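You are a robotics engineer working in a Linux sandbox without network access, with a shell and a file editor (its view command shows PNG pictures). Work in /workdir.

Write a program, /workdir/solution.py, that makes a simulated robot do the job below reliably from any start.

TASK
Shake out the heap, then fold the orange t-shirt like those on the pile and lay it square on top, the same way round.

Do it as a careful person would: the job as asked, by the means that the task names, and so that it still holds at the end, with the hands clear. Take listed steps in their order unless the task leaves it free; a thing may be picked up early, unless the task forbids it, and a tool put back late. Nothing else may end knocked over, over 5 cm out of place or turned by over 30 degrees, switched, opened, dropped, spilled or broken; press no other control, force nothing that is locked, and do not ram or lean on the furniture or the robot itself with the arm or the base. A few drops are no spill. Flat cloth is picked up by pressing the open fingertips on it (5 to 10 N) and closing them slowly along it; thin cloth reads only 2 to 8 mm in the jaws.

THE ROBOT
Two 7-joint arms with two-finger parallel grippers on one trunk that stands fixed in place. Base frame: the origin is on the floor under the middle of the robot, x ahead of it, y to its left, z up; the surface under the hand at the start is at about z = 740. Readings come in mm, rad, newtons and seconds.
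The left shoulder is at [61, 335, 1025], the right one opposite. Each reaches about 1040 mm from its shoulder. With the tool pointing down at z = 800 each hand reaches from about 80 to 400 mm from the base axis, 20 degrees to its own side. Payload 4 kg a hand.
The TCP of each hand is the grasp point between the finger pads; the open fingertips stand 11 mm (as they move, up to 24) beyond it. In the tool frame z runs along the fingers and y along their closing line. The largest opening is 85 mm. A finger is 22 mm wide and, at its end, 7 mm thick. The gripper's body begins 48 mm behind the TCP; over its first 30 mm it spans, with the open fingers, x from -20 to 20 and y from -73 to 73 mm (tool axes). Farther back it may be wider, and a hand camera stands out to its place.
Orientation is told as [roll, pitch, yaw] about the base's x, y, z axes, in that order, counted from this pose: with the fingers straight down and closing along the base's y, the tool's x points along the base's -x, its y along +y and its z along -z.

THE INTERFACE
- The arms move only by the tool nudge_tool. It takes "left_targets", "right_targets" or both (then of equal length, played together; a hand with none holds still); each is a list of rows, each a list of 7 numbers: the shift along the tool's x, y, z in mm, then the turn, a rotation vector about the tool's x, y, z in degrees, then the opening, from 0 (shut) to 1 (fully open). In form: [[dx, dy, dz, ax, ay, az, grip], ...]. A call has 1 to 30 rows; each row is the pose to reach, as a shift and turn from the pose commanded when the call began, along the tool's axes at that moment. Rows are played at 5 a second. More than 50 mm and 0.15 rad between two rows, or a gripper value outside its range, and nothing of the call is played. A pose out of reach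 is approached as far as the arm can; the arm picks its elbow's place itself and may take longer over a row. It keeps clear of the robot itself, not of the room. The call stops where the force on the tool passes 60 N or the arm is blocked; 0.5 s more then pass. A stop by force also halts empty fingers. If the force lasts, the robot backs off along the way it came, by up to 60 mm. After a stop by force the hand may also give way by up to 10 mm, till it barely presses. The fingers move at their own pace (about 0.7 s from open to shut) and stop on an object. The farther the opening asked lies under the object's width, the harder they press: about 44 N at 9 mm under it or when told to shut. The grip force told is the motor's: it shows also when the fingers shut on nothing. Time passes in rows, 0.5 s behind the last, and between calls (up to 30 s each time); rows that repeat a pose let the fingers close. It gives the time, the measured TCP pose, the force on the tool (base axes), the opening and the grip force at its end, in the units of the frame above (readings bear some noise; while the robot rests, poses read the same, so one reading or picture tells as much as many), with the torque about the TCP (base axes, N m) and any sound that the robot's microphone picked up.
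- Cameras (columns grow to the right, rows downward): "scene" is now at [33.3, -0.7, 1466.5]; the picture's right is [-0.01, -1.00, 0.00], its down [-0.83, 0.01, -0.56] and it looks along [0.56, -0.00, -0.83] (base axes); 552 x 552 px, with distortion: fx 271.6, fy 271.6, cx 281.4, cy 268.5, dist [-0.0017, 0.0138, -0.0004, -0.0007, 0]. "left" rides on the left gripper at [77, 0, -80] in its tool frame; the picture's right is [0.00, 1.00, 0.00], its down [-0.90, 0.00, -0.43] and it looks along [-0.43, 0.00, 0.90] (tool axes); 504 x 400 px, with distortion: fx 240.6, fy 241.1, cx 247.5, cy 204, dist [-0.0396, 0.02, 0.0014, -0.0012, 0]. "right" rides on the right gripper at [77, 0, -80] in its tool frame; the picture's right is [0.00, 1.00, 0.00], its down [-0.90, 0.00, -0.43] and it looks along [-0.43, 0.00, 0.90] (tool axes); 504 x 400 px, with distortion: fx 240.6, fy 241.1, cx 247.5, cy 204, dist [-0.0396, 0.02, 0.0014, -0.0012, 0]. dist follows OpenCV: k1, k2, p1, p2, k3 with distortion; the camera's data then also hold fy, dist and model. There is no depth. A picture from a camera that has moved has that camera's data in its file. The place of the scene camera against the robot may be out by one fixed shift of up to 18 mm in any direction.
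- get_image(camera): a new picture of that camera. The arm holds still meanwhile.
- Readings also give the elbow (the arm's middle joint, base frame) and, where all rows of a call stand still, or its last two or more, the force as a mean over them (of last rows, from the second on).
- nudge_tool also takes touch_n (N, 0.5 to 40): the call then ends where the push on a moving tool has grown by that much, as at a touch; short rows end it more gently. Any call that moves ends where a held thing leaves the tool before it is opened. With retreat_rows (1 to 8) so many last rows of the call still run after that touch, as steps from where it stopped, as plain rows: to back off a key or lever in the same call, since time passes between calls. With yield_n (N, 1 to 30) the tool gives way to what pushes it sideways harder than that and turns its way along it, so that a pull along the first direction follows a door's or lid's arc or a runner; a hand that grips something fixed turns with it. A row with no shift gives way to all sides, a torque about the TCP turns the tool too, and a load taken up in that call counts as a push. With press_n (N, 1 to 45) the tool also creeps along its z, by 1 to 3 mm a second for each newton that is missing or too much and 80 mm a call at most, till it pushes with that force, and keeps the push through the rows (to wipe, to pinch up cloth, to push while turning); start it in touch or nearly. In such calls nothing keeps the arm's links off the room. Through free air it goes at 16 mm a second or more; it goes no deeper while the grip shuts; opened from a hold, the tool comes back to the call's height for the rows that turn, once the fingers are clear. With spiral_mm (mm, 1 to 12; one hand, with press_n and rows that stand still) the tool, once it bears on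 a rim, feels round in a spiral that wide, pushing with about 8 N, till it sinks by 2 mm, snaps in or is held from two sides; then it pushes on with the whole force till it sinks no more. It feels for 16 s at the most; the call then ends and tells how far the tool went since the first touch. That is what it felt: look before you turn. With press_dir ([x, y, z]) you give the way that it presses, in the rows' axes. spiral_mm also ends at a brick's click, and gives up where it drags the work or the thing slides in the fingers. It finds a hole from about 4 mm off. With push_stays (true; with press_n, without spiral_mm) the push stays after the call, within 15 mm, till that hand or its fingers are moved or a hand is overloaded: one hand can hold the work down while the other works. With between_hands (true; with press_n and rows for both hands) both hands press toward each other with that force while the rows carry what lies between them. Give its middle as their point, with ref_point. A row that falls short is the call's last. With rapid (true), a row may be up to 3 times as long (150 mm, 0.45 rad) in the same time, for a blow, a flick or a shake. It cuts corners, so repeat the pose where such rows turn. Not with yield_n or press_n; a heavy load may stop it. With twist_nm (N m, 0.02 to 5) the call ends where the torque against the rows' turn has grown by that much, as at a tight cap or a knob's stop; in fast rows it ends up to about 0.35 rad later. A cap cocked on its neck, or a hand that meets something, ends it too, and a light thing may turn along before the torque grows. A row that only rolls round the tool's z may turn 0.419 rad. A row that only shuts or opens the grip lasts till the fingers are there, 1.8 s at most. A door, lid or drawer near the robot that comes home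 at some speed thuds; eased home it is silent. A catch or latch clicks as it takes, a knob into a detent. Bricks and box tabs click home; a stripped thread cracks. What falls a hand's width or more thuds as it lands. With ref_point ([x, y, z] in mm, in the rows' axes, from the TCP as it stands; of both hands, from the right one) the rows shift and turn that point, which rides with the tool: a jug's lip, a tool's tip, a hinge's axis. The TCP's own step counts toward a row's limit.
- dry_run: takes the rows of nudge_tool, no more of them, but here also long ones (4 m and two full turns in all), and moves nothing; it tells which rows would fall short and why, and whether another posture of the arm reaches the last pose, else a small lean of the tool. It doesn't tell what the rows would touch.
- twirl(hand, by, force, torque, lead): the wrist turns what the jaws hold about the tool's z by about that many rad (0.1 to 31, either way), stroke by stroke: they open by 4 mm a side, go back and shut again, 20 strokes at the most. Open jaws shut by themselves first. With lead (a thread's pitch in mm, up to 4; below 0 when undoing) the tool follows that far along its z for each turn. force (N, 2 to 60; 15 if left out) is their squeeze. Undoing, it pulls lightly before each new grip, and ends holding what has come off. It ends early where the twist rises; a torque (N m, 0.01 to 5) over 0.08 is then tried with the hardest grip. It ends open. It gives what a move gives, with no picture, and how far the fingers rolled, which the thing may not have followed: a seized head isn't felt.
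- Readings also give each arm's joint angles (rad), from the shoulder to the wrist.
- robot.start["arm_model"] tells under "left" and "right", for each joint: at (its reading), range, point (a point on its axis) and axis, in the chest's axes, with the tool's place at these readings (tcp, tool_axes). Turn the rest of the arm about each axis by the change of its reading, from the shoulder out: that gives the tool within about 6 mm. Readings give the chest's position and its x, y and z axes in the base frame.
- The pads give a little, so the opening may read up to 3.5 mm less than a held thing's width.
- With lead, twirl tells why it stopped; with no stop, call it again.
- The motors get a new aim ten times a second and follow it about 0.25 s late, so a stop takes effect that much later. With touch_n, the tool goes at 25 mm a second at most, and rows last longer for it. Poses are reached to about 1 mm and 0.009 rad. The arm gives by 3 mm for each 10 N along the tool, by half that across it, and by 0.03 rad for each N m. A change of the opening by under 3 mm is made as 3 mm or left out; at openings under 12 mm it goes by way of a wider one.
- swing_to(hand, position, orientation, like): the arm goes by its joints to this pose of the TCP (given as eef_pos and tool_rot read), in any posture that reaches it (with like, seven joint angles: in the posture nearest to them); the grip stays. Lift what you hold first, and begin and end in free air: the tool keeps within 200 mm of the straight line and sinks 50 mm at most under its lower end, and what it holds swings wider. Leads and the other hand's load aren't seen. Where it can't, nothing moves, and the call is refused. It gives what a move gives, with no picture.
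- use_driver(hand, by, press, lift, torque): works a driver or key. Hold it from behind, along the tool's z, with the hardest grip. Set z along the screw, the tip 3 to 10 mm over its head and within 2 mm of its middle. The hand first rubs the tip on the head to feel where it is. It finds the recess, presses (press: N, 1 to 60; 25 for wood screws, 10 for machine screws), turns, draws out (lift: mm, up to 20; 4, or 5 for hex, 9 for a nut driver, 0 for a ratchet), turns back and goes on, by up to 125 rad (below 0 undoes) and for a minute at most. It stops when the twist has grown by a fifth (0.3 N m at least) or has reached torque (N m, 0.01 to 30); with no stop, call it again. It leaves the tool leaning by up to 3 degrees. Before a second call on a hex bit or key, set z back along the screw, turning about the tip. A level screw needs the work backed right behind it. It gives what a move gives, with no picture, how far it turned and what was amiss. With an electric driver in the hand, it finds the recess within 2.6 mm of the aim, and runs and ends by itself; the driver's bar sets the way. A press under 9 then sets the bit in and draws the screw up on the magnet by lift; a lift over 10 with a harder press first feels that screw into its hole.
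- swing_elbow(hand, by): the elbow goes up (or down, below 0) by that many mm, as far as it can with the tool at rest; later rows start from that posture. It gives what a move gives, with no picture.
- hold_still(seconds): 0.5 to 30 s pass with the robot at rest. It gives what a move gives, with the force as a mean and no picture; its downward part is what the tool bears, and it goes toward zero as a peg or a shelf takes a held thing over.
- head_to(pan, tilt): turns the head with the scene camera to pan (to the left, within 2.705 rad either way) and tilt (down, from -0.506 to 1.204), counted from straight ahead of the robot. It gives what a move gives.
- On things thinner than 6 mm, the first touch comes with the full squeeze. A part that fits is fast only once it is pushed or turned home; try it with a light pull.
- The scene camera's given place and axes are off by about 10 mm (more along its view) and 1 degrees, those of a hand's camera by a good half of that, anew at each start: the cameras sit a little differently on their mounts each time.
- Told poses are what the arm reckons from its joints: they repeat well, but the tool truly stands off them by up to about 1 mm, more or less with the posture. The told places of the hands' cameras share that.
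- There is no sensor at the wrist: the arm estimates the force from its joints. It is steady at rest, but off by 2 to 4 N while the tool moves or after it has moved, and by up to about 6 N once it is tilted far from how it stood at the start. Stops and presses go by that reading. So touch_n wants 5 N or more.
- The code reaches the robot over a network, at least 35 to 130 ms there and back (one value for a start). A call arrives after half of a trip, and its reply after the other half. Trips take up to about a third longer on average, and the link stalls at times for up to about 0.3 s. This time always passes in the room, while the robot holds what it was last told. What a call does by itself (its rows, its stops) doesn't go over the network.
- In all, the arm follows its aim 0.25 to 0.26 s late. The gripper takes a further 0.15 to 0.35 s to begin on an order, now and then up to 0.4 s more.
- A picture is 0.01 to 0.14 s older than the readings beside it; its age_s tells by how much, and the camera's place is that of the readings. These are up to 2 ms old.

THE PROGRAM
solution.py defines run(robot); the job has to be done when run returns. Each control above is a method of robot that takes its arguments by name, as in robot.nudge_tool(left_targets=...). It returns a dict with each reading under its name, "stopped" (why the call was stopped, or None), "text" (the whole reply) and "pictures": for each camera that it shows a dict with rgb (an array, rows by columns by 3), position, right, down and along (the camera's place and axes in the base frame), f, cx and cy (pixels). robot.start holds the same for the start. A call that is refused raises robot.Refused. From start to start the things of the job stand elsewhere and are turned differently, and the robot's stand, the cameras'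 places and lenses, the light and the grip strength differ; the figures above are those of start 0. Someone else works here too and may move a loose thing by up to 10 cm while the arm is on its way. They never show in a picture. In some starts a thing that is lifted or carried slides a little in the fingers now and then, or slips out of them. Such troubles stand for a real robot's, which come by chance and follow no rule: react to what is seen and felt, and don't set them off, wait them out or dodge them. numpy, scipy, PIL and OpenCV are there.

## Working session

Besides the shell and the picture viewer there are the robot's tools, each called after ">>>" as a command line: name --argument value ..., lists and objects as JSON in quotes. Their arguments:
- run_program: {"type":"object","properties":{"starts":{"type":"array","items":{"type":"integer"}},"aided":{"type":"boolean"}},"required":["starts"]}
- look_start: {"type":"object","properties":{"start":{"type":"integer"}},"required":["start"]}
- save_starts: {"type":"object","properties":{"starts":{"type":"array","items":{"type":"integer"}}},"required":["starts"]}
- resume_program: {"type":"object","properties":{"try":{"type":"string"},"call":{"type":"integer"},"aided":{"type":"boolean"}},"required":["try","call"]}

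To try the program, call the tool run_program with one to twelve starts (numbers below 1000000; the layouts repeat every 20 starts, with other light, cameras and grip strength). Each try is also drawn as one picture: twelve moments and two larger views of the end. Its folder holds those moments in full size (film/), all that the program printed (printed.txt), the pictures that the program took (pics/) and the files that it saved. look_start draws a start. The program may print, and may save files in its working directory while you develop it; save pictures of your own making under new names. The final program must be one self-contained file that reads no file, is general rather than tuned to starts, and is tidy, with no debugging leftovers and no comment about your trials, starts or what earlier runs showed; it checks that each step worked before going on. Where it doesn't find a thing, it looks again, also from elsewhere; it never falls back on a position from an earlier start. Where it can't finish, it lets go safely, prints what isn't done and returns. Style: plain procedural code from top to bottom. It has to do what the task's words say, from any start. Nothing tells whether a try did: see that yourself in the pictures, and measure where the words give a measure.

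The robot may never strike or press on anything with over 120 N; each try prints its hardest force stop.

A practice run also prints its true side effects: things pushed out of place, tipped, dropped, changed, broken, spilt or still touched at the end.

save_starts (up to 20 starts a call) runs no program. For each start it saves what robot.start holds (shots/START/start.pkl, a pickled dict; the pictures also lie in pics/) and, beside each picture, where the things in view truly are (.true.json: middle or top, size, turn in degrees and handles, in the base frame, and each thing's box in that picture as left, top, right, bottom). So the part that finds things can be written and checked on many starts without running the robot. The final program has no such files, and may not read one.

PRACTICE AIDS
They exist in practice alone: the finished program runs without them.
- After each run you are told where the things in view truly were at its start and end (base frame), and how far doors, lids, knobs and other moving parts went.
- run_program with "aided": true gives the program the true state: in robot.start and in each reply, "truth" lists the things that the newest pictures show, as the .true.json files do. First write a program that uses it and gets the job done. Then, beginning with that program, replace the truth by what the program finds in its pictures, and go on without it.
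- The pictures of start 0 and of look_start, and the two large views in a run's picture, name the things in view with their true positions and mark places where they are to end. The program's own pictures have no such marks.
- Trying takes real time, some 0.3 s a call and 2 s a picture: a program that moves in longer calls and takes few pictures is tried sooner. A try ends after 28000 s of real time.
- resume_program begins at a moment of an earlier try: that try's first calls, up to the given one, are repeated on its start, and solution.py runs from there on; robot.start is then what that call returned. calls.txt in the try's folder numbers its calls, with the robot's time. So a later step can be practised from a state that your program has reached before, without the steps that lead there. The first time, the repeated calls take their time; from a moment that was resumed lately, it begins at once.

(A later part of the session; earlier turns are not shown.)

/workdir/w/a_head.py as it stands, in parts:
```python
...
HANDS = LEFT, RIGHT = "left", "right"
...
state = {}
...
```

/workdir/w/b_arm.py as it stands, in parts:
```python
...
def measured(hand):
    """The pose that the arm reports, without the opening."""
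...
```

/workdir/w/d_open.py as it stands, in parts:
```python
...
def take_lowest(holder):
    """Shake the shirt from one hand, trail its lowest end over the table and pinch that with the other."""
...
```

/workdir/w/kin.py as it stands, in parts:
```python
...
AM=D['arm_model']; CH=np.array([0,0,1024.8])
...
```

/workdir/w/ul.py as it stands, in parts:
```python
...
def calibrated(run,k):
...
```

```bash
cd /workdir/w; cat c_eye.py
```

```text
# ---------------------------------------------------------------- cameras

def labelled(view, camera):
    return dict(view, camera=camera, opening=state["reading"].get(camera + "_opening", 0))


def picture(camera):
    return labelled(state["robot"].get_image(camera=camera)["pictures"][camera], camera)


def placed(view, fix=None):
    """Place and axes of a view's camera, corrected for the way it sits on its mount."""
    fix = state["mount"][view["camera"]] if fix is None else fix
    axes = np.array([view["right"], view["down"], view["along"]], float)
    return view["position"] + fix[:3] @ axes, Rotation.from_rotvec(fix[3:], degrees=True).as_matrix() @ axes


def sampled(view, image, points):
    """What an image from a view shows at a grid of points in space."""
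    origin, axes = placed(view)
    local = ((points - origin) @ axes.T).astype(np.float32)
    x, y = np.moveaxis(local[..., :2] / np.maximum(local[..., 2:], 1e-3), -1, 0).clip(-1.7, 1.7)
    k1, k2, p1, p2, k3 = map(float, view["dist"])
    r2 = x * x + y * y
    scale = 1 + r2 * (k1 + r2 * (k2 + r2 * k3))
    columns = view["f"] * (x * scale + 2 * p1 * x * y + p2 * (r2 + 2 * x * x)) + view["cx"]
    rows = view["fy"] * (y * scale + 2 * p2 * x * y + p1 * (r2 + 2 * y * y)) + view["cy"]
    return cv2.remap(image, np.float32(columns), np.float32(rows), cv2.INTER_LINEAR)


def map_xy(cells):
    """Table coordinates of (column, row) cells of the map."""
    return MAP_CORNER + CELL * np.asarray(cells, float)


def from_above(view, image, level):
    """An image from a view as a map of the table at a level: columns run along x, rows along y."""
    cells = np.stack(np.meshgrid(np.arange(MAP_SIZE[0]), np.arange(MAP_SIZE[1])), -1)
    return sampled(view, image, np.dstack([map_xy(cells), np.full(cells.shape[:2], level)]))


def unhidden(view):
    """The part of a picture that the camera's own gripper cannot hide."""
    free = np.ones(view["rgb"].shape[:2], np.uint8)
    if view["camera"] in HANDS:
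        half = 0.12 + 0.0046 * view["opening"]
        outline = np.array([[-half, 0.06], [half, 0.06], [half + 0.1, 0.28], [half + 0.24, 0.28], [1.2, 0.72], [1.2, 1.2]])
        outline = np.vstack([outline, outline[:1:-1] * [-1, 1]])
        cv2.fillPoly(free, [np.int32(outline * view["f"] + [view["cx"], view["cy"]])], 0)
    return free


def balance(views):
    """Find the gains that give the grey table the same colour in every camera."""
    middle = np.concatenate(np.meshgrid(np.arange(280, 850, 10), np.arange(-200, 300, 10), TABLE), axis=2)
    for camera in CAMERAS:
        pixels = 1.0 + np.vstack([sampled(view, view["rgb"], middle)[sampled(view, unhidden(view), middle) > 0]
                                  for view in views if view["camera"] == camera])
        brightness = pixels.mean(axis=1, keepdims=True)
        state["gain"][camera] = TABLE_COLOUR / (np.median(pixels / brightness, axis=0) * np.median(brightness))


def coloured(view, hues, saturation):
    """The pixels within a range of hues that are at least so saturated, once the camera's cast is taken out."""
    hsv = cv2.cvtColor(np.float32(view["rgb"] * state["gain"][view["camera"]]), cv2.COLOR_RGB2HSV)
    return cv2.inRange(hsv, (hues[0], saturation, 30), (hues[1], 1, 999)) // 255


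def orange(view):
    return coloured(view, (3, 27), 0.49)


def teal(view):
    return coloured(view, (135, 201), 0.27)


def largest_patch(mask):
    """The largest patch of a mask with its holes filled, and how many cells the holes had."""
    count, labels, stats, _ = cv2.connectedComponentsWithStats(cv2.morphologyEx(mask, cv2.MORPH_OPEN, np.ones((3, 3))))
    if count < 2 or stats[1:, cv2.CC_STAT_AREA].max() < 300:
        raise Trouble("the cloth is not in view")
    patch = labels == 1 + stats[1:, cv2.CC_STAT_AREA].argmax()
    filled = binary_fill_holes(patch)
    return filled, cv2.morphologyEx(np.uint8(filled & ~patch), cv2.MORPH_OPEN, np.ones((4, 4))).sum()


def covered(views, colour, level, agreement=0.5):
    """The map cells that have a colour in more than a share of the views."""
    seen = votes = 0
    for view in views:
        weight = np.float32(unhidden(view)) * (3 if view["camera"] in HANDS else 1)
        seen = seen + from_above(view, weight, level)
        votes = votes + from_above(view, weight * colour(view), level)
    return cv2.morphologyEx(np.uint8(votes > agreement * seen + 1e-3), cv2.MORPH_OPEN, np.ones((3, 3)))


def points_of(cells):
    return map_xy(np.argwhere(cells)[:, ::-1])


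def cloth_on_table(views, colour=orange, level=TABLE + 4, agreement=0.5):
    """The points that a cloth covers, and whether its print shows."""
    patch, holes = largest_patch(covered(views, colour, level, agreement))
    return points_of(patch), holes * CELL ** 2 > 3000


def cloth_in_air(x, top):
    """The shirt as it hangs at x: the y and the depth below a height of its points, and whether its print shows."""
    view = picture("scene")
    ys, depths = np.meshgrid(np.arange(-600, 600, CELL), np.arange(-60, top - TABLE + 60, CELL))
    mask = sampled(view, orange(view), np.dstack([np.full(ys.shape, x), ys, top - depths]))
    patch, _ = largest_patch(mask)
    chest = (abs(ys) < 110) & (depths > 50) & (depths < depths[patch].max() - 100)
    return np.c_[ys[patch], depths[patch]], (chest & (mask == 0)).sum() * CELL ** 2 > 600


def landmarks(views, half, search):
    """Spots on and near the table that several views show, as rays in each camera's own axes."""
    level = TABLE + 30
    maps, usable = [], []
    for view in views:
        maps.append(cv2.GaussianBlur(from_above(view, cv2.cvtColor(view["rgb"], cv2.COLOR_RGB2GRAY), level), (0, 0), 1.2))
        still = unhidden(view) & (1 - cv2.dilate(orange(view), np.ones((5, 5))))
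        usable.append(cv2.erode(from_above(view, still, level), np.ones((2 * half + 1,) * 2), borderValue=0))
        usable[-1][:, int((750 - MAP_CORNER[0]) / CELL):] = 0
    padded = [np.pad(image, half + search) for image in maps]
    tracks = []
    for first in [index for index, view in enumerate(views) if view["camera"] in HANDS]:
        corners = cv2.goodFeaturesToTrack(maps[first], 40, 0.02, 12, mask=usable[first], blockSize=11)
        for column, row in [] if corners is None else np.int32(corners[:, 0]):
            patch = padded[first][row + search:, column + search:][:2 * half + 1, :2 * half + 1]
            track = np.zeros((len(views), 3))
            for index, view in enumerate(views):
                window = padded[index][row:, column:][:2 * (half + search) + 1, :2 * (half + search) + 1]
                score = cv2.matchTemplate(window, patch, cv2.TM_CCOEFF_NORMED)
                _, best, _, (x, y) = cv2.minMaxLoc(score)
                cell = np.array([column + x - search, row + y - search])
                if best < 0.88 or min(x, y) == 0 or max(x, y) == 2 * search or (cell < 0).any() or (cell >= MAP_SIZE).any():
                    continue
                peak = [(line[0] - line[2]) / (2 * (line[0] + line[2]) - 4 * line[1] - 1e-9)
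                        for line in (score[y, x - 1:x + 2], score[y - 1:y + 2, x])]
                if usable[index][cell[1], cell[0]] and cv2.circle(score, (x, y), 7, 0, -1).max() < best - 0.06:
                    origin, axes = placed(view)
                    track[index] = axes @ unit(np.r_[map_xy(cell + peak), level] - origin)
            if track.any(axis=1).sum() >= 3:
                tracks.append(track)
    return np.reshape(tracks, (-1, len(views), 3))


def meeting_points(views, tracks, mount):
    """Where the rays of each landmark meet, and by how much each of them misses that point."""
    origins, axes = map(np.array, zip(*[placed(view, mount[view["camera"]]) for view in views]))
    rays = np.einsum("tvi,vij->tvj", tracks, axes)
    across = tracks.any(axis=2)[..., None, None] * np.eye(3) - rays[..., None] * rays[..., None, :]
    points = np.linalg.solve(across.sum(axis=1), np.einsum("tvij,vj->ti", across, origins)[..., None])[..., 0]
    return points, np.einsum("tvij,tvj->tvi", across, points[:, None] - origins)


def calibrate(views):
    """Find how the cameras sit on their mounts, so that all views agree; returns the landmarks."""
    spread = np.array([[3.5] * 3 + [0.35] * 3] * 2 + [[9] * 3 + [0.6] * 3])

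    def mount(scaled):
        return dict(zip(CAMERAS, scaled.reshape(3, 6) * spread))

    def misfit(scaled):
        return np.r_[meeting_points(views, tracks, mount(scaled))[1].ravel(), 1.5 * scaled]

    guess = np.zeros(18)
    for half, search, limits in ((18, 50, (70, 20, 8)), (11, 16, (10, 4, 2.5))):
        tracks = landmarks(views, half, search)
        for limit in limits:
            points, misses = meeting_points(views, tracks, mount(guess))
            tracks = tracks[(np.linalg.norm(misses, axis=2) < limit).all(axis=1) & (abs(points[:, 2] - TABLE - 40) < 80)]
            guess = least_squares(misfit, guess, loss="soft_l1", max_nfev=12).x
        state["mount"] = mount(guess)
    return meeting_points(views, tracks, state["mount"])[0]


# ---------------------------------------------------------------- shapes

def local(points, origin, angle):
    """Coordinates along and to the left of a line."""
    return ((points - origin) @ np.array([heading(angle), heading(angle + 90)]).T).T


def placed_on(origin, angle, along, across):
    return origin + along * heading(angle) + across * heading(angle + 90)


def edge_at(values, places, place, band):
    """The largest value of the points that lie within a band about a place."""
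    inside = abs(places - place) < band
    if not inside.any():
        raise Trouble("a part of the cloth is not where it should be")
    return values[inside].max()


def slices(points, origin, angle, start, stop):
    """Cuts across a line, every 20 mm: their places along it and their right and left ends."""
    along, across = local(points, origin, angle)
    cuts = [(place, across[abs(along - place) < 4]) for place in np.arange(start, stop, 20)]
    cuts = [(place, cut.min(), cut.max()) for place, cut in cuts if len(cut)]
    if len(cuts) < 3:
        raise Trouble("the cloth is too short")
    return np.array(cuts).T


def fitted(origin, angle, along, across):
    """The straight line through points that are given against another line."""
    slope, offset = np.polyfit(along, across, 1)
    return placed_on(origin, angle, 0, offset), angle + np.degrees(np.arctan(slope))


def rectangle(points, angle):
    """Middle, direction, length and width of a cloth with straight sides that lies about along an angle."""
    middle = points.mean(axis=0)
    for _ in range(3):
        along, _ = local(points, middle, angle)
        places, right, left = slices(points, middle, angle, along.min() + 70, along.max() - 60)
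        middle, angle = fitted(middle, angle, places, (right + left) / 2)
    along, _ = local(points, middle, angle)
    return placed_on(middle, angle, (along.min() + along.max()) / 2, 0), angle, np.ptp(along), np.median(left - right)


def extremity(points, direction):
    """A spot just inside the cloth where it reaches farthest in a direction."""
    tip = points[np.argmax(points @ direction)]
    return points[np.linalg.norm(points - tip, axis=1) < 32].mean(axis=0)


def find_hem(points):
    """The direction in which the cloth ends in a square edge as wide as the shirt, and that edge's corners."""
    sparse, depth = points[::7], 160
    best, found = 0.87, None
    for angle in range(-180, 180, 2):
        along, across = local(sparse, 0, angle)
        band = across[along > along.max() - depth]
        fill = len(band) * 7 * CELL ** 2 / (depth * np.ptp(band) + 1)
        if abs(np.ptp(band) - SHIRT_WIDTH + 10) < 50 and fill > best:
            best, found = fill, angle
    if found is None:
        return None
    along, across = local(points, 0, found)
    band = along > along.max() - depth
    return found, [points[band][np.argmax((along + side * across)[band])] for side in (1, -1)]


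def lies_flat(points, hem):
    """Whether the shirt lies spread out with its hem at the far side."""
    angle, corners = hem
    if abs(angle) > 15:
        return False
    origin = np.mean(corners, axis=0)
    places, right, left = slices(points, origin, angle, -320, -50)
    along, across = local(points, *fitted(origin, angle, places, (right + left) / 2))
    shoulders = [-edge_at(-along, across, side * 135, 10) for side in (1, -1)]
    return min(left - right) > SHIRT_WIDTH - 35 and np.ptp(along) > SHIRT_LENGTH - 30 and max(shoulders) < along.min() + 60


def collar_offset(points, origin, angle, most):
    """How far the collar, at the cloth's rear end, lies left of a line: the outline is mirrored about it."""
    along, across = local(points, origin, angle)
    places, reach = np.arange(-140, 141, 2), np.arange(2, 112, 4)
    outline = [along[abs(across - place) < 3].min(initial=along.min() + 60) for place in places]

    def lopsided(offset):
        gap = np.interp(offset + reach, places, outline) - np.interp(offset - reach, places, outline)
        return abs(gap - reach * (gap @ reach) / (reach @ reach)).mean()

    return min(range(-most, most + 1, 2), key=lopsided)


def collar_width(points, origin, angle):
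    """The distance between the two peaks of the collar, at the cloth's front end."""
    along, across = local(points, origin, angle)
    peaks = [(side * across > 15) & (along > edge_at(along, across, side * 115, 100) - 3) for side in (1, -1)]
    return np.ptp([across[peak].mean() for peak in peaks])


def middle_line(points):
    """The line from the collar of the flat shirt down the middle of its back."""
    origin = np.array([points[:, 0].min(), 0])
    places, right, left = slices(points, origin, 0, 300, 600)
    origin, angle = fitted(origin, 0, places, (right + left) / 2)
    neck = placed_on(origin, angle, local(points, origin, angle)[0].min(), collar_offset(points, origin, angle, 14))
    return neck, bearing(placed_on(origin, angle, 450, 0) - neck)


def beyond(points, origin, angle, side):
    """How far a side of the shirt lies outside a line from its shoulder, at each of the stations."""
    along, across = local(points, origin, angle) * [[1], [side]]
    return np.array([np.median([across[(abs(along - station - step) < 4) & (across < 130)].max(initial=-130)
                                for step in range(-30, 31, 15)]) for station in STATIONS])


def left_edge(points):
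    """The line of the shirt's folded left side, from the level of its collar."""
    origin = points[points[:, 0].argmin()] + [0, 140]
    return fitted(origin, 0, STATIONS, beyond(points, origin, 0, 1))
```

```bash
cd /workdir/runs/017_start97; ls; cat printed.txt | tail -40; sed -n 140,200p calls.txt | cut -c1-400
```

```text
calls.txt
film
film.png
pics
printed.txt
solution.py
Starting over: it is not the size of the pile
While shaking out: an arm was stopped: out of reach
While shaking out: an arm was stopped: out of reach
While shaking out: an arm was stopped: out of reach
While shaking out: an arm was stopped: out of reach
While shaking out: an arm was stopped: out of reach
While shaking out: an arm was stopped: out of reach
While shaking out: an arm was stopped: out of reach
While shaking out: an arm was stopped: out of reach
Not done: the shirt would not open out
140 264.9 s nudge_tool
141 267.9 s nudge_tool
142 272.3 s nudge_tool
143 276.5 s nudge_tool
144 277.7 s nudge_tool
145 280.7 s nudge_tool
146 284.7 s nudge_tool
147 284.8 s get_image
148 288.6 s nudge_tool
149 293.1 s swing_to
150 293.2 s get_image
151 293.4 s get_image
152 293.5 s get_image
153 296.8 s nudge_tool
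154 296.9 s get_image
155 299.9 s nudge_tool
156 302.1 s nudge_tool
157 305.9 s nudge_tool
158 308.4 s nudge_tool
159 312.4 s nudge_tool
160 313.6 s nudge_tool
161 314.4 s nudge_tool
162 315.9 s nudge_tool
163 317.0 s nudge_tool
164 317.8 s nudge_tool
165 319.2 s nudge_tool
166 320.1 s nudge_tool
167 320.9 s nudge_tool
168 322.2 s nudge_tool
169 323.2 s nudge_tool
170 324.0 s nudge_tool
171 325.4 s nudge_tool
172 326.3 s nudge_tool
173 327.1 s nudge_tool
174 328.6 s nudge_tool
175 329.4 s nudge_tool
176 330.2 s nudge_tool
177 331.7 s nudge_tool
178 332.6 s nudge_tool
179 333.4 s nudge_tool
180 334.9 s nudge_tool
181 336.2 s nudge_tool
182 337.0 s nudge_tool
183 341.5 s nudge_tool
184 343.0 s nudge_tool
185 344.4 s nudge_tool
```

```bash
cd /workdir/w; cat fake.py; cat tmp/f10.py; cat tmp/u3.py; cat ul.py; cat tmp/u2.py
```

```text
"""kinematic stand-in for the robot, to check rows before a real try"""
import sys,os,numpy as np,pickle
sys.path.insert(0,'/workdir/w')
import kin
from scipy.spatial.transform import Rotation as Rot
class Fake:
    class Refused(Exception): pass
    def __init__(s,start=0,q=None,truth=None,verbose=False):
        d=pickle.load(open(f'/workdir/shots/{start}/start.pkl','rb')); s.d=d; s.t=0; s.truth=truth; s.verbose=verbose
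        s.q={h:np.array(d[h+'_joint angles'] if q is None else q[h],float) for h in ('left','right')}
        s.cmd={h:kin.fk(h,s.q[h])[:2] for h in s.q}; s.g={h:1.0 for h in s.q}
        s.start=dict(d,**s.read()); s.start['pictures']=d['pictures']; s.pic=None
    def read(s,text=''):
        r={'stopped':None,'text':'time_s'+text,'time_s':round(s.t,1),'pictures':{},'truth':s.truth}
        for h in s.q:
            P,R,pts=kin.fk(h,s.q[h])
            r.update({h+'_eef_pos':P.round(1).tolist(),h+'_tool_rot':Rot.from_matrix(R@kin.R0).as_euler('xyz').tolist(),h+'_contact_force':[0,0,0],h+'_opening':round(max(3.2,85*s.g[h]),1),h+'_grasp_force':0,h+'_joint angles':s.q[h].round(2).tolist(),h+'_elbow':pts[3].round().tolist()})
        return r
    def caps(s,h):
        P,R,pts=kin.fk(h,s.q[h])
        return [('upper',pts[1],pts[3],55),('fore',pts[3],pts[5],50),('wrist',pts[5],P-150*R[:,2],46),('grip',P-140*R[:,2],P-60*R[:,2],45),('jaw',P-60*R[:,2]-55*R[:,1],P-60*R[:,2]+55*R[:,1],20),('cam',P-80*R[:,2]+77*R[:,0],P-160*R[:,2]+60*R[:,0],25)]
    def gap(s):
        t=np.linspace(0,1,12)[:,None]; best=(1e9,)
        A,B=s.caps('left'),s.caps('right')
        H=[('head',np.array([0,0,700.]),np.array([20,0,1480.]),40)]
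        for X,Y in ((A,B),(A,H),(B,H)):
            for n,a,b,r in X:
                for m,c,d,k in Y:
                    g=np.linalg.norm((a+t*(b-a))[:,None]-(c+t*(d-c))[None],axis=2).min()-r-k
                    if g<best[0]: best=(round(g),n,m)
        return best
    def nudge_tool(s,left_targets=None,right_targets=None,rapid=False,**kw):
        T={h:t for h,t in (('left',left_targets),('right',right_targets)) if t}; text=''
        n=len(next(iter(T.values()))); assert n<=30
        base=dict(s.cmd); worst=(1e9,); wall=0
        for i in range(n):
            for h,t in T.items():
                P0,R0=base[h]; P=P0+R0@t[i][:3]; R=R0@Rot.from_rotvec(t[i][3:6],degrees=True).as_matrix()
                dp=np.linalg.norm(P-s.cmd[h][0]); da=Rot.from_matrix(R@s.cmd[h][1].T).magnitude()
                assert dp<=(150 if rapid else 50) and da<=(0.45 if rapid else 0.15),(dp,da,i)
                s.cmd[h]=(P,R); s.g[h]=t[i][6]
                q=kin.track(h,s.q[h],P,R,its=8)
                if np.linalg.norm(kin.fk(h,q)[0]-P)>3:
                    q,e,a,_=kin.ik(h,P,R,q)
                    if e>4: text+=f'\n{h} short row {i} by {e:.0f} {q.round(2)}'
                if np.abs(q-s.q[h]).max()>0.9: text+=f'\n{h} jump row {i} {q.round(2)}'
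                s.q[h]=q
            worst=min(worst,s.gap()); wall=min(wall,kin.fk('right',s.q['right'])[2][3:6,1].min())
        if worst[0]<25: text+=f'\ngap {worst}'
        if wall<-540: text+=f'\nwall {wall:.0f}'
        s.t+=0.2*n+0.7
        return s.read(text)
    def swing_to(s,hand,position,orientation,like):
        R=Rot.from_euler('xyz',orientation).as_matrix()@kin.R0
        s.q[hand],e,a,_=kin.ik(hand,np.array(position),R,np.array(like)); s.cmd[hand]=(np.array(position),R); s.t+=7
        return s.read()
    def head_to(s,**k): return s.read()
    def hold_still(s,**k): return s.read()
    def swing_elbow(s,**k): return s.read()
    def get_image(s,camera):
        r=s.read(); r['pictures']={camera:s.pic(camera) if s.pic else s.d['pictures'][camera]}; return r
# run the final file from the top against recorded pictures of a try, with a fake arm
import sys,os; sys.path.insert(0,'/workdir/w'); os.chdir('/workdir/w/tmp')
import numpy as np,glob,traceback
from fake import Fake
from tl import view
G={}; exec(open('/workdir/solution.py').read(),G); state=G['state']
run,k=sys.argv[1],int(sys.argv[2])
fs=sorted(glob.glob(f'/workdir/runs/{run}_start{k}/pics/*.png'))
r=Fake(k%20); r.start['pictures']={f[:-4].split('_')[-1]:view(f) for f in fs[:3]}; Q=fs[3:]
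def get_image(camera):
    while camera not in Q[0]: print('skip',Q.pop(0)[-14:])
    f=Q.pop(0); return {'pictures':{camera:view(f)}}
r.get_image=get_image
for n in 'take_heap take_lowest take_apex lay_sideways lay_towards take_hem lay_away fold_side fold_across take_crease faults'.split():
    def w(f,n=n):
        def h(*a):
            x=f(*a); print(' ',n,x if n=='faults' else ''); return x
        return h
    G[n]=w(G[n])
try: G['run'](r)
except Exception: print(traceback.format_exc()[-400:])
print(state['gain'],state['pile'],state['pile top'])
import sys; sys.path.insert(0,'/workdir/w')
from ul import *
run=sys.argv[1]; ims=[]
for k in [int(k) for k in sys.argv[2:]] or starts(run):
    fs=calibrated(run,k); D=downs(fs); state['pile top']=779
    lastteal=None
    for f in D:
        v=view(f,0)
        if covered([v],teal,779).sum()*4>60000:
            state['pile']=rectangle(cloth_on_table([v],teal,779)[0],0); lastteal=f; continue
        if not lastteal: continue
        lastteal=None
        g['look_down']=lambda s:[v]
        m,a,l,w=state['pile']
        pts,_=cloth_on_table([v],level=799); m2,a2,l2,w2=rectangle(pts,a)
        al,ac=local(pts,m,a); oh=np.array([al.max(),-al.min(),ac.max(),-ac.min()])-np.repeat([l,w],2)/2
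        al,ac=local(pts,m2,a2); _,r,lf=slices(pts,m2,a2,al.min()+30,al.max()-45)
        print(k,num(f),'pile %.0f %.0f'%(l,w),'over',oh.round(),'excess',(oh[::2]+oh[1::2]).round(),'ang %.1f'%(a2-a),'collar off %d w %.0f'%(collar_offset(pts,m2,a2+180,34),collar_width(pts,m2,a2)),'poke %.0f %.0f'%(ac.max()-np.median(lf),np.median(r)-ac.min()),faults())
        im=rect(v,*m,a,799,(230,190)); cv2.rectangle(im,(190-int(w/2),230-int(l/2)),(190+int(w/2),230+int(l/2)),(255,255,0),1)
        cv2.putText(im,f'{k} {num(f)}',(3,14),0,0.5,(255,255,0),1); ims.append(im)
save('tmp/o1.png',sheet(ims,5))
"tools for unaided runs"
import sys; sys.path.insert(0,'/workdir/w')
from tl import *
import pickle
g=lib('a_head.py','b_arm.py','c_eye.py','d_open.py','e_fold.py')
globals().update({k:v for k,v in g.items() if not k.startswith('__')})
from keys import PILES
np.set_printoptions(precision=1,suppress=True,linewidth=200)
R='/workdir/runs/'
def starts(run): return sorted(int(d.split('start')[-1]) for d in glob.glob(R+f'{run}_start*'))
def num(f): return int(f.split('/')[-1].split('_')[0])
def files(run,k): return sorted(glob.glob(R+f'{run}_start{k}/pics/*.png'),key=num)
def calibrated(run,k):
    fs=files(run,k); c=f'/workdir/w/tmp/cal_{run}_{k}.pkl'
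    vs=[view(f,85 if num(f)==0 else 0) for f in fs[:10] if not f.endswith('000_scene.png')]
    state['mount']={c:np.zeros(6) for c in CAMERAS}
    if 'balance' in g:
        state['gain']={c:np.ones(3) for c in CAMERAS}; balance(vs)
    if os.path.exists(c): state['mount'],state['marks']=pickle.load(open(c,'rb'))
    else:
        state['marks']=calibrate(vs); pickle.dump((state['mount'],state['marks']),open(c,'wb'))
    return fs
def downs(fs):
    "look_down pictures"
    out=[]
    for f in fs:
        if f.endswith('right.png'):
            j=json.load(open(f[:-4]+'.json'))
            if j['position'][2]>1320 and j['position'][1]<-300 and j['along'][0]<-0.1 and num(f)>16 and not os.path.exists(f.replace('%03d_right'%num(f),'%03d_left'%(num(f)-1))): out.append(f)
    return out
def rect(v,x,y,a,level,half=(255,215),s=1):
    ac,al=np.meshgrid(np.arange(half[1],-half[1],-1/s),np.arange(half[0],-half[0],-1/s))
    P=np.dstack([x+al*heading(a)[0]+ac*heading(a+90)[0], y+al*heading(a)[1]+ac*heading(a+90)[1], np.full(al.shape,float(level))])
    return sampled(v,v['rgb'],P).copy()
def surveys(fs):
    N={num(f):f for f in fs}
    return [[N[n-2],N[n-1],N[n]] for n,f in N.items() if n>20 and 'scene' in f and 'right' in N.get(n-1,'') and 'left' in N.get(n-2,'')]
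# all pictures of an unaided run between two indices
import sys; sys.path.insert(0,'/workdir/w')
from pl import *
run,k,a,b=sys.argv[1],*map(int,sys.argv[2:5]); cams=sys.argv[5].split(',') if len(sys.argv)>5 else ('left','right','scene')
fs=[f for f in sorted(glob.glob(R+f'{run}_start{k}/pics/*.png'),key=lambda f:int(f.split('/')[-1].split('_')[0])) if a<=int(f.split('/')[-1].split('_')[0])<=b and f[:-4].split('_')[-1] in cams]
T={int(l.split()[0]):l.split()[1] for l in open(R+f'{run}_start{k}/calls.txt')}
ims=[]
for f in fs:
    im=cv2.imread(f)[...,::-1]
    if 'scene' in f: im=im[60:460,24:528]
    im=cv2.resize(im,(302,240),interpolation=cv2.INTER_AREA).copy(); cv2.putText(im,f.split('/')[-1][:-4],(2,12),0,0.45,(255,255,0),1); ims.append(im)
print(len(ims)); save(sys.argv[6] if len(sys.argv)>6 else 'tmp/o.png',sheet(ims,6))
```

View /workdir/runs/017_start97/film.png

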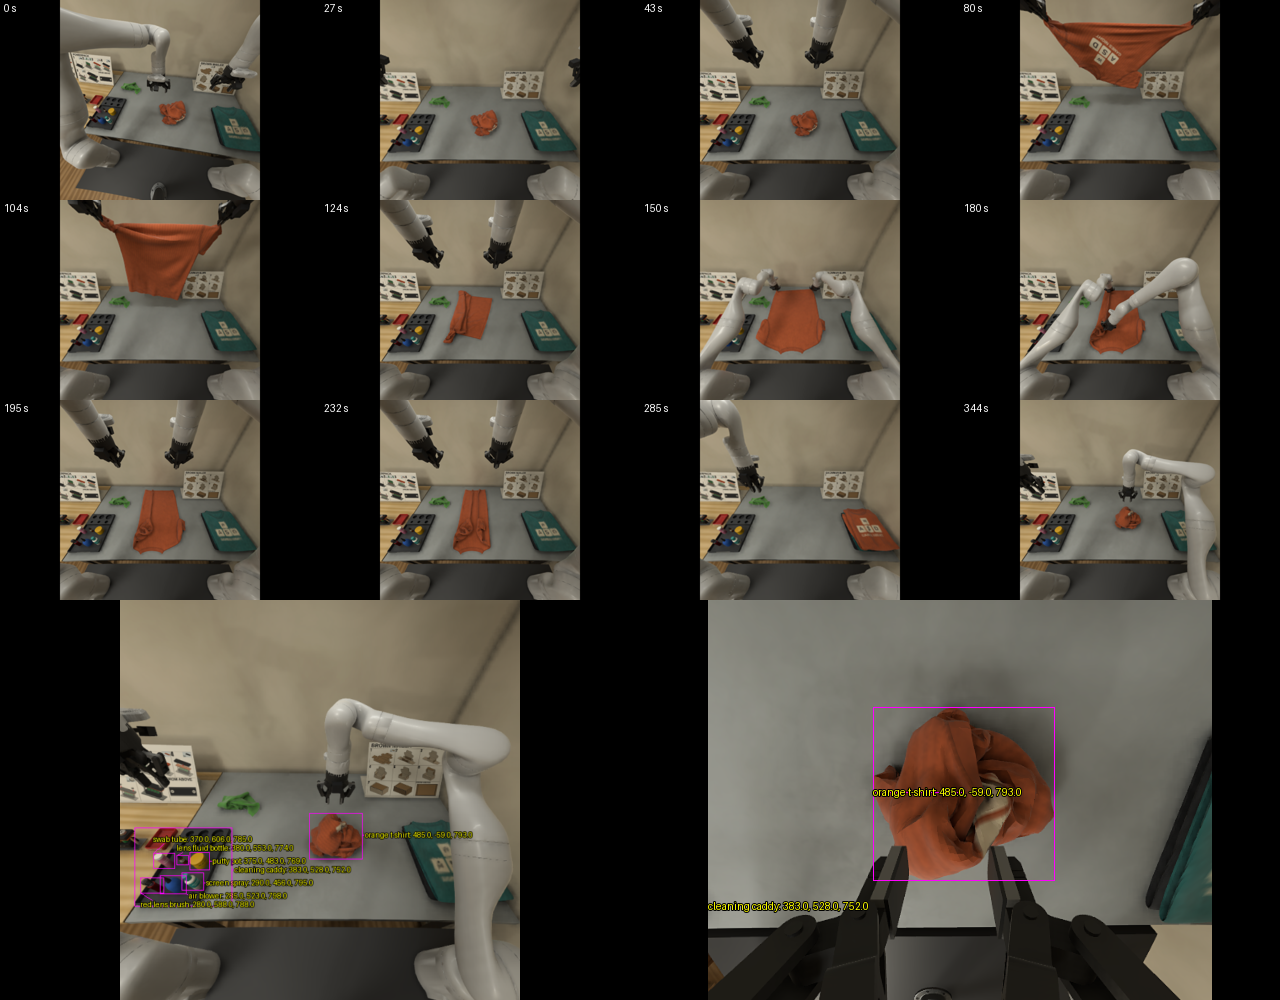

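```bash
cd /workdir/runs/017_start97; ls film; ls pics | grep png | tail -8; cat pics/$(ls pics | grep json | tail -1); cd /workdir/w; cat kin.py; time python3 tmp/f10.py 017 97 2>&1 | tail -30
```

```text
00_0s.png
01_27s.png
02_43s.png
03_80s.png
04_104s.png
05_124s.png
06_150s.png
07_180s.png
08_195s.png
09_232s.png
10_285s.png
11_344s.png
159_right.png
160_scene.png
162_right.png
174_right.png
177_left.png
178_right.png
179_scene.png
181_right.png
{"position": [377.2, -542.2, 1386.3], "right": [-0.0049, -1.0, 0.0058], "down": [-0.9832, 0.0059, 0.1822], "along": [-0.1822, -0.0048, -0.9832], "f": 240.6, "cx": 247.5, "cy": 204.0, "fy": 241.1, "dist": [-0.0396, 0.02, 0.0014, -0.0012, 0], "model": "radial", "age_s": 0.102}import numpy as np, pickle
from scipy.spatial.transform import Rotation as Rot
from scipy.optimize import least_squares
D=pickle.load(open('/workdir/shots/0/start.pkl','rb'))
AM=D['arm_model']; CH=np.array([0,0,1024.8])
R0=np.diag([-1.,1,-1])
def fk(h,q):
    m=AM[h]; R=np.eye(3); t=np.zeros(3); pts=[]
    for i in range(7):
        p=np.array(m['point'][i]); a=np.array(m['axis'][i]); a/=np.linalg.norm(a)
        pts.append(R@p+t+CH)
        Ri=Rot.from_rotvec(a*(q[i]-m['at'][i])).as_matrix()
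        t=t+R@(p-Ri@p); R=R@Ri
    return R@np.array(m['tcp'])+t+CH, R@np.array(m['tool_axes']).T, np.array(pts)
def ik(h,p,R,q0=None,w=0.002):
    m=AM[h]; lo,hi=np.array(m['range']).T
    q0=np.array(m['at']) if q0 is None else np.clip(q0,lo+1e-3,hi-1e-3)
    def f(q):
        P,RR,_=fk(h,q)
        return np.r_[(P-p)/300,Rot.from_matrix(RR@R.T).as_rotvec(),w*(q-q0)]
    s=least_squares(f,q0,bounds=(lo,hi))
    P,RR,pts=fk(h,s.x)
    return s.x,np.linalg.norm(P-p),np.linalg.norm(Rot.from_matrix(RR@R.T).as_rotvec()),pts
def rpy(r,p,y): return Rot.from_euler('xyz',[r,p,y],degrees=True).as_matrix()@R0
def fkj(h,q):
    m=AM[h]; R=np.eye(3); t=np.zeros(3); pts=[];axs=[]
    for i in range(7):
        p=np.array(m['point'][i]); a=np.array(m['axis'][i]); a/=np.linalg.norm(a)
        pts.append(R@p+t+CH); axs.append(R@a)
        th=q[i]-m['at'][i]; K=np.array([[0,-a[2],a[1]],[a[2],0,-a[0]],[-a[1],a[0],0]])
        Ri=np.eye(3)+np.sin(th)*K+(1-np.cos(th))*K@K
        t=t+R@(p-Ri@p); R=R@Ri
    P=R@np.array(m['tcp'])+t+CH; pts=np.array(pts); axs=np.array(axs)
    return P,R@np.array(m['tool_axes']).T,pts,np.vstack([np.cross(axs,P-pts).T/1000,axs.T])
def track(h,q,p,R,its=6,rest=None,k=0):
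    q=np.array(q,float); lo,hi=np.array(AM[h]['range']).T
    for _ in range(its):
        P,RR,pts,J=fkj(h,q)
        e=np.r_[(p-P)/1000,Rot.from_matrix(R@RR.T).as_rotvec()]
        Ji=J.T@np.linalg.inv(J@J.T+1e-5*np.eye(6))
        dq=Ji@e
        if rest is not None: dq+=(np.eye(7)-Ji@J)@(k*(rest-q))
        q=np.clip(q+dq,lo,hi)
    return q
  take_heap 
  take_lowest 
  take_apex 
  lay_sideways 
  take_hem 
  lay_sideways 
  fold_side 
  fold_side 
  fold_across 
  take_crease 
  faults ['it is not the size of the pile']
Starting over: it is not the size of the pile
  take_heap 
ir/w/tmp/f10.py", line 17, in h
    x=f(*a); print(' ',n,x if n=='faults' else ''); return x
  File "<string>", line 709, in take_lowest
  File "<string>", line 394, in cloth_in_air
  File "<string>", line 293, in picture
  File "/workdir/w/tmp/f10.py", line 11, in get_image
    while camera not in Q[0]: print('skip',Q.pop(0)[-14:])
                        ~^^^
IndexError: list index out of range

{'left': array([1.23651236, 1.21559043, 1.26245069]), 'right': array([1.28888889, 1.27002653, 1.30374404]), 'scene': array([1.37757872, 1.33754869, 1.37263844])} (array([ 410.48462107, -542.91051364]), np.float64(3.4046539202531636), np.float64(351.8538222570352), np.float64(271.82888486008267)) 776.4484285178805
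real	0m9.343s
user	0m9.292s
sys	0m0.788s
```

```bash
cd /workdir/w; cat mk; cat > tmp/r97.py <<'E'
import sys; sys.path.insert(0,'/workdir/w')
from ul import *
calibrated('017',97)
print(repr({k:v.round(3).tolist() for k,v in state['mount'].items()})); print(repr({k:v.round(3).tolist() for k,v in state['gain'].items()}))
E
python3 tmp/r97.py > tmp/r97.txt; cat tmp/r97.txt
cat > res97.py <<E


def run(robot):
    state.update(robot=robot, reading=robot.start, pose={}, held=[RIGHT], gain={k:np.array(v) for k,v in $(sed -n 2p tmp/r97.txt).items()},
                 mount={k:np.array(v) for k,v in $(sed -n 1p tmp/r97.txt).items()})
    state["pile"]=(np.array([410.48,-542.9]),3.4,351.9,271.8); state["pile top"]=776.4; state["lane"]=68
    print(robot.start["text"])
    for hand in HANDS:
        state["pose"][hand] = np.r_[measured(hand), 0]
    print(state["pose"])
    real=robot.nudge_tool
    class R:
        Refused=robot.Refused
        def __getattr__(s,n): return getattr(robot,n)
        def nudge_tool(s,**k):
            r=real(**k); print('NUDGE',{a:(len(b) if isinstance(b,list) else b) for a,b in k.items()}); print(r["text"]); return r
    state["robot"]=R()
    try:
        take_lowest(RIGHT)
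    except Trouble as t:
        print("T",t,state["pose"])
E
./mk a_head.py b_arm.py c_eye.py d_open.py e_fold.py res97.py; tail -25 ../solution.py
```

```text
#!/bin/bash
cd /workdir/w; cat "$@" > ../solution.py; python3 -m py_compile ../solution.py && date
{'left': [-4.372, 3.034, 1.332, 0.289, 0.185, -0.677], 'right': [3.391, -2.962, -3.645, -0.193, -0.348, -0.047], 'scene': [7.895, 1.141, 3.09, 0.539, -0.56, 0.662]}
{'left': [1.237, 1.216, 1.262], 'right': [1.289, 1.27, 1.304], 'scene': [1.378, 1.338, 1.373]}
        print("The shirt is folded and lies on the pile.")
    except (Trouble, robot.Refused) as trouble:
        print("Not done:", trouble)
        step_back()


def run(robot):
    state.update(robot=robot, reading=robot.start, pose={}, held=[RIGHT], gain={k:np.array(v) for k,v in {'left': [1.237, 1.216, 1.262], 'right': [1.289, 1.27, 1.304], 'scene': [1.378, 1.338, 1.373]}.items()},
                 mount={k:np.array(v) for k,v in {'left': [-4.372, 3.034, 1.332, 0.289, 0.185, -0.677], 'right': [3.391, -2.962, -3.645, -0.193, -0.348, -0.047], 'scene': [7.895, 1.141, 3.09, 0.539, -0.56, 0.662]}.items()})
    state["pile"]=(np.array([410.48,-542.9]),3.4,351.9,271.8); state["pile top"]=776.4; state["lane"]=68
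    print(robot.start["text"])
    for hand in HANDS:
        state["pose"][hand] = np.r_[measured(hand), 0]
    print(state["pose"])
    real=robot.nudge_tool
    class R:
        Refused=robot.Refused
        def __getattr__(s,n): return getattr(robot,n)
        def nudge_tool(s,**k):
            r=real(**k); print('NUDGE',{a:(len(b) if isinstance(b,list) else b) for a,b in k.items()}); print(r["text"]); return r
    state["robot"]=R()
    try:
        take_lowest(RIGHT)
    except Trouble as t:
        print("T",t,state["pose"])
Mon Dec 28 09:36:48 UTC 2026
```

>>> resume_program --try "017_start97" --call 158

```text
start 97: the program ran to its end; ended at 313 s after 2 calls; force stops 0; side effects: games tee is still touched; picture: runs/018_start97/film.png
truly, at the start (base frame, mm): orange t-shirt middle [454.0, -54.0, 784.0], its own corners (two of the hem, then the upper outer ends) [[547.0, -47.0, 743.0], [443.0, -73.0, 742.0], [534.0, 71.0, 752.0], [522.0, -114.0, 741.0]], the middle of its top edge [344.0, -23.0, 744.0], 12% lying open; folded teal t-shirt middle [415.0, -542.0, 769.0], turned -86.0 degrees; folded black t-shirt middle [430.0, -533.0, 749.0], turned -89.0 degrees
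truly, at the end (base frame, mm): orange t-shirt middle [467.0, -73.0, 1022.0], its own corners (two of the hem, then the upper outer ends) [[449.0, -71.0, 742.0], [464.0, -265.0, 749.0], [513.0, -53.0, 890.0], [512.0, -14.0, 1168.0]], the middle of its top edge [545.0, -101.0, 1257.0], 10% lying open; putty pot middle [375.0, 483.0, 769.0], turned -90.0 degrees; screen spray middle [290.0, 456.0, 795.0], turned -90.0 degrees; lens fluid bottle middle [380.0, 553.0, 774.0], turned -90.0 degrees; swab tube middle [370.0, 606.0, 785.0], turned -90.0 degrees; air blower middle [285.0, 523.0, 798.0], turned -90.0 degrees; cleaning caddy middle [383.0, 528.0, 752.0], turned -90.0 degrees; red lens brush middle [280.0, 588.0, 788.0], turned -90.0 degrees
.09819877,    0.        ])}
NUDGE {'right_targets': 10, 'left_targets': 10, 'rapid': True}
time_s: 312.2
left_eef_pos: [434.2, 417.6, 1165.6]
left_tool_rot: [0.007, 0.01, 3.14]
left_contact_force: [-0.9, -1.5, 1.2]
left_moment: [0.37, -0.21, -0.01]
left_opening: 34.0
left_grasp_force: 0.1
left_joint angles: [0.293, 0.178, 0.682, 1.311, -0.122, 1.682, 0.368]
left_elbow: [136.9, 314.0, 1438.0]
right_eef_pos: [480.1, -85.3, 1324.3]
right_tool_rot: [-0.177, 0.351, 3.124]
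right_contact_force: [1.9, -1.3, 0.6]
right_moment: [0.01, 0.21, -0.02]
right_opening: 4.8
right_grasp_force: 28.9
right_joint angles: [3.047, -0.447, 1.696, 0.726, 0.773, 1.906, -0.827]
right_elbow: [236.0, -333.9, 1407.1]
right hand out of reach, approached as far as the arm can: row 5 (row 5: joint 1 at its end (1 is at the shoulder); short by 34.0 mm and 0.017 rad)
left joints allow a turn about the tool's z of: [2.793, -4.014]
right joints allow a turn about the tool's z of: [2.094, -3.84]
chest position: [-0.1, 0.3, 1024.8]
chest axes: [[1.0, 0.0, 0.0], [0.0, 1.0, -0.0001], [0.0, 0.0001, 1.0]]
head pan, tilt: [0.0, 0.78]
NUDGE {'right_targets': 4, 'left_targets': 4, 'rapid': True}
time_s: 313.4
left_eef_pos: [432.9, 427.4, 1161.7]
left_tool_rot: [-0.002, 0.01, 3.14]
left_contact_force: [-0.7, -0.6, 1.4]
left_moment: [0.27, -0.21, -0.07]
left_opening: 42.8
left_grasp_force: 0.2
left_joint angles: [0.279, 0.178, 0.688, 1.325, -0.117, 1.667, 0.389]
left_elbow: [138.0, 315.1, 1438.0]
right_eef_pos: [480.1, -71.5, 1342.5]
right_tool_rot: [-0.243, 0.386, 3.1]
right_contact_force: [-0.8, 0.1, 0.0]
right_moment: [-0.18, -0.15, -0.07]
right_opening: 4.8
right_grasp_force: 29.2
right_joint angles: [3.06, -0.422, 1.726, 0.696, 0.738, 1.862, -0.831]
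right_elbow: [227.0, -331.0, 1411.1]
right hand out of reach, approached as far as the arm can: row 1 (row 1: joint 1 at its end (1 is at the shoulder); short by 58.0 mm and 0.157 rad)
left joints allow a turn about the tool's z of: [2.793, -4.189]
right joints allow a turn about the tool's z of: [2.094, -3.84]
chest position: [-0.1, 0.2, 1024.8]
chest axes: [[1.0, 0.0, 0.0], [0.0, 1.0, 0.0], [0.0, 0.0, 1.0]]
head pan, tilt: [0.0, 0.78]
T an arm was stopped: out of reach {'left': array([ 4.32900000e+02,  4.27400000e+02,  1.16170000e+03,  5.73138812e-01,
        1.13680802e-01, -9.06793662e-02,  5.00000000e-01]), 'right': array([ 4.80100000e+02, -7.15000000e+01,  1.34250000e+03,  2.22449758e+01,
        1.33555632e+01,  3.50850063e-01,  0.00000000e+00])}
```

```bash
cd /workdir/runs/018_start97; head -22 printed.txt; cd /workdir/w; ./mk a_head.py b_arm.py c_eye.py d_open.py e_fold.py; python3 -c "
import kin,numpy as np
for h in ('left','right'): print(h,np.round(kin.AM[h]['range'],2).tolist())"
```

```text
time_s: 308.4
left_eef_pos: [450.2, 249.7, 1149.9]
left_tool_rot: [0.007, -0.002, -3.138]
left_contact_force: [-0.9, 0.7, 1.8]
left_moment: [0.03, -0.18, 0.09]
left_opening: 0.0
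left_grasp_force: 22.6
left_joint angles: [0.628, 0.213, 0.576, 1.312, -0.122, 1.651, -0.075]
left_elbow: [138.0, 280.9, 1434.8]
right_eef_pos: [475.6, -474.4, 1304.6]
right_tool_rot: [0.106, 0.272, -3.073]
right_contact_force: [1.5, -1.0, -0.1]
right_moment: [0.19, 0.15, -0.1]
right_opening: 4.8
right_grasp_force: 28.7
right_joint angles: [2.025, -0.344, 1.799, 0.855, 0.494, 1.883, 0.115]
right_elbow: [131.9, -447.0, 1423.0]
right joints allow a turn about the tool's z of: [3.316, -3.142]
chest position: [0.0, 0.2, 1024.8]
chest axes: [[1.0, -0.0001, -0.0001], [0.0001, 1.0, 0.0001], [0.0001, -0.0001, 1.0]]
head pan, tilt: [0.0, 0.78]
{'left': array([ 4.50200000e+02,  2.49700000e+02,  1.14990000e+03, -1.13148043e-01,
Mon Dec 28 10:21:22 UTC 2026
left [[-3.05, 3.05], [-2.2, 2.2], [-3.05, 3.05], [0.03, 2.53], [-3.05, 3.05], [-2.04, 2.04], [-3.05, 3.05]]
right [[-3.05, 3.05], [-2.2, 2.2], [-3.05, 3.05], [0.03, 2.53], [-3.05, 3.05], [-2.04, 2.04], [-3.05, 3.05]]
```

```bash
cd /workdir/w; python3 tmp/u3.py 017
```

```text
86 171 pile 350 270 over [13.  3.  3.  2.] excess [17.  5.] ang -0.7 collar off 6 w 143 poke 6 5 []
92 171 pile 350 270 over [11. -2.  9. -1.] excess [8. 8.] ang 0.1 collar off 6 w 131 poke 8 3 []
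93 162 pile 350 269 over [12.  4.  7.  4.] excess [16. 11.] ang 0.7 collar off 16 w 146 poke 7 6 []
94 169 pile 349 268 over [15. -2.  5. -1.] excess [13.  4.] ang 1.4 collar off 0 w 141 poke 6 7 []
95 173 pile 351 270 over [13. -2. -1.  2.] excess [11.  2.] ang -1.5 collar off -2 w 130 poke 4 4 []
95 332 pile 351 271 over [10.  0. -1.  2.] excess [11.  1.] ang -1.1 collar off -2 w 137 poke 2 3 []
96 166 pile 353 270 over [11.  1.  4. 15.] excess [12. 19.] ang -0.2 collar off 2 w 138 poke 5 8 []
97 174 pile 350 271 over [13.  1. 19.  8.] excess [15. 27.] ang 1.3 collar off 18 w 139 poke 9 7 ['it is not the size of the pile']
98 165 pile 353 271 over [11. -1.  1.  2.] excess [11.  3.] ang -0.5 collar off 0 w 135 poke 3 4 []
99 171 pile 352 272 over [ 8.  8. 15. -2.] excess [16. 13.] ang 2.4 collar off 8 w 136 poke 10 5 []
103 165 pile 352 271 over [11.  9. -4. 10.] excess [20.  5.] ang -1.1 collar off -2 w 134 poke 8 3 []
105 174 pile 347 266 over [10.  1.  4.  8.] excess [11. 12.] ang -0.3 collar off 6 w 140 poke 7 19 ['a part of it sticks out']
105 319 pile 347 266 over [ 9. -5.  5.  5.] excess [ 3. 10.] ang 0.8 collar off 2 w 136 poke 6 5 []
110 169 pile 349 268 over [1. 3. 6. 0.] excess [4. 6.] ang -0.5 collar off 18 w 135 poke 8 4 []
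```

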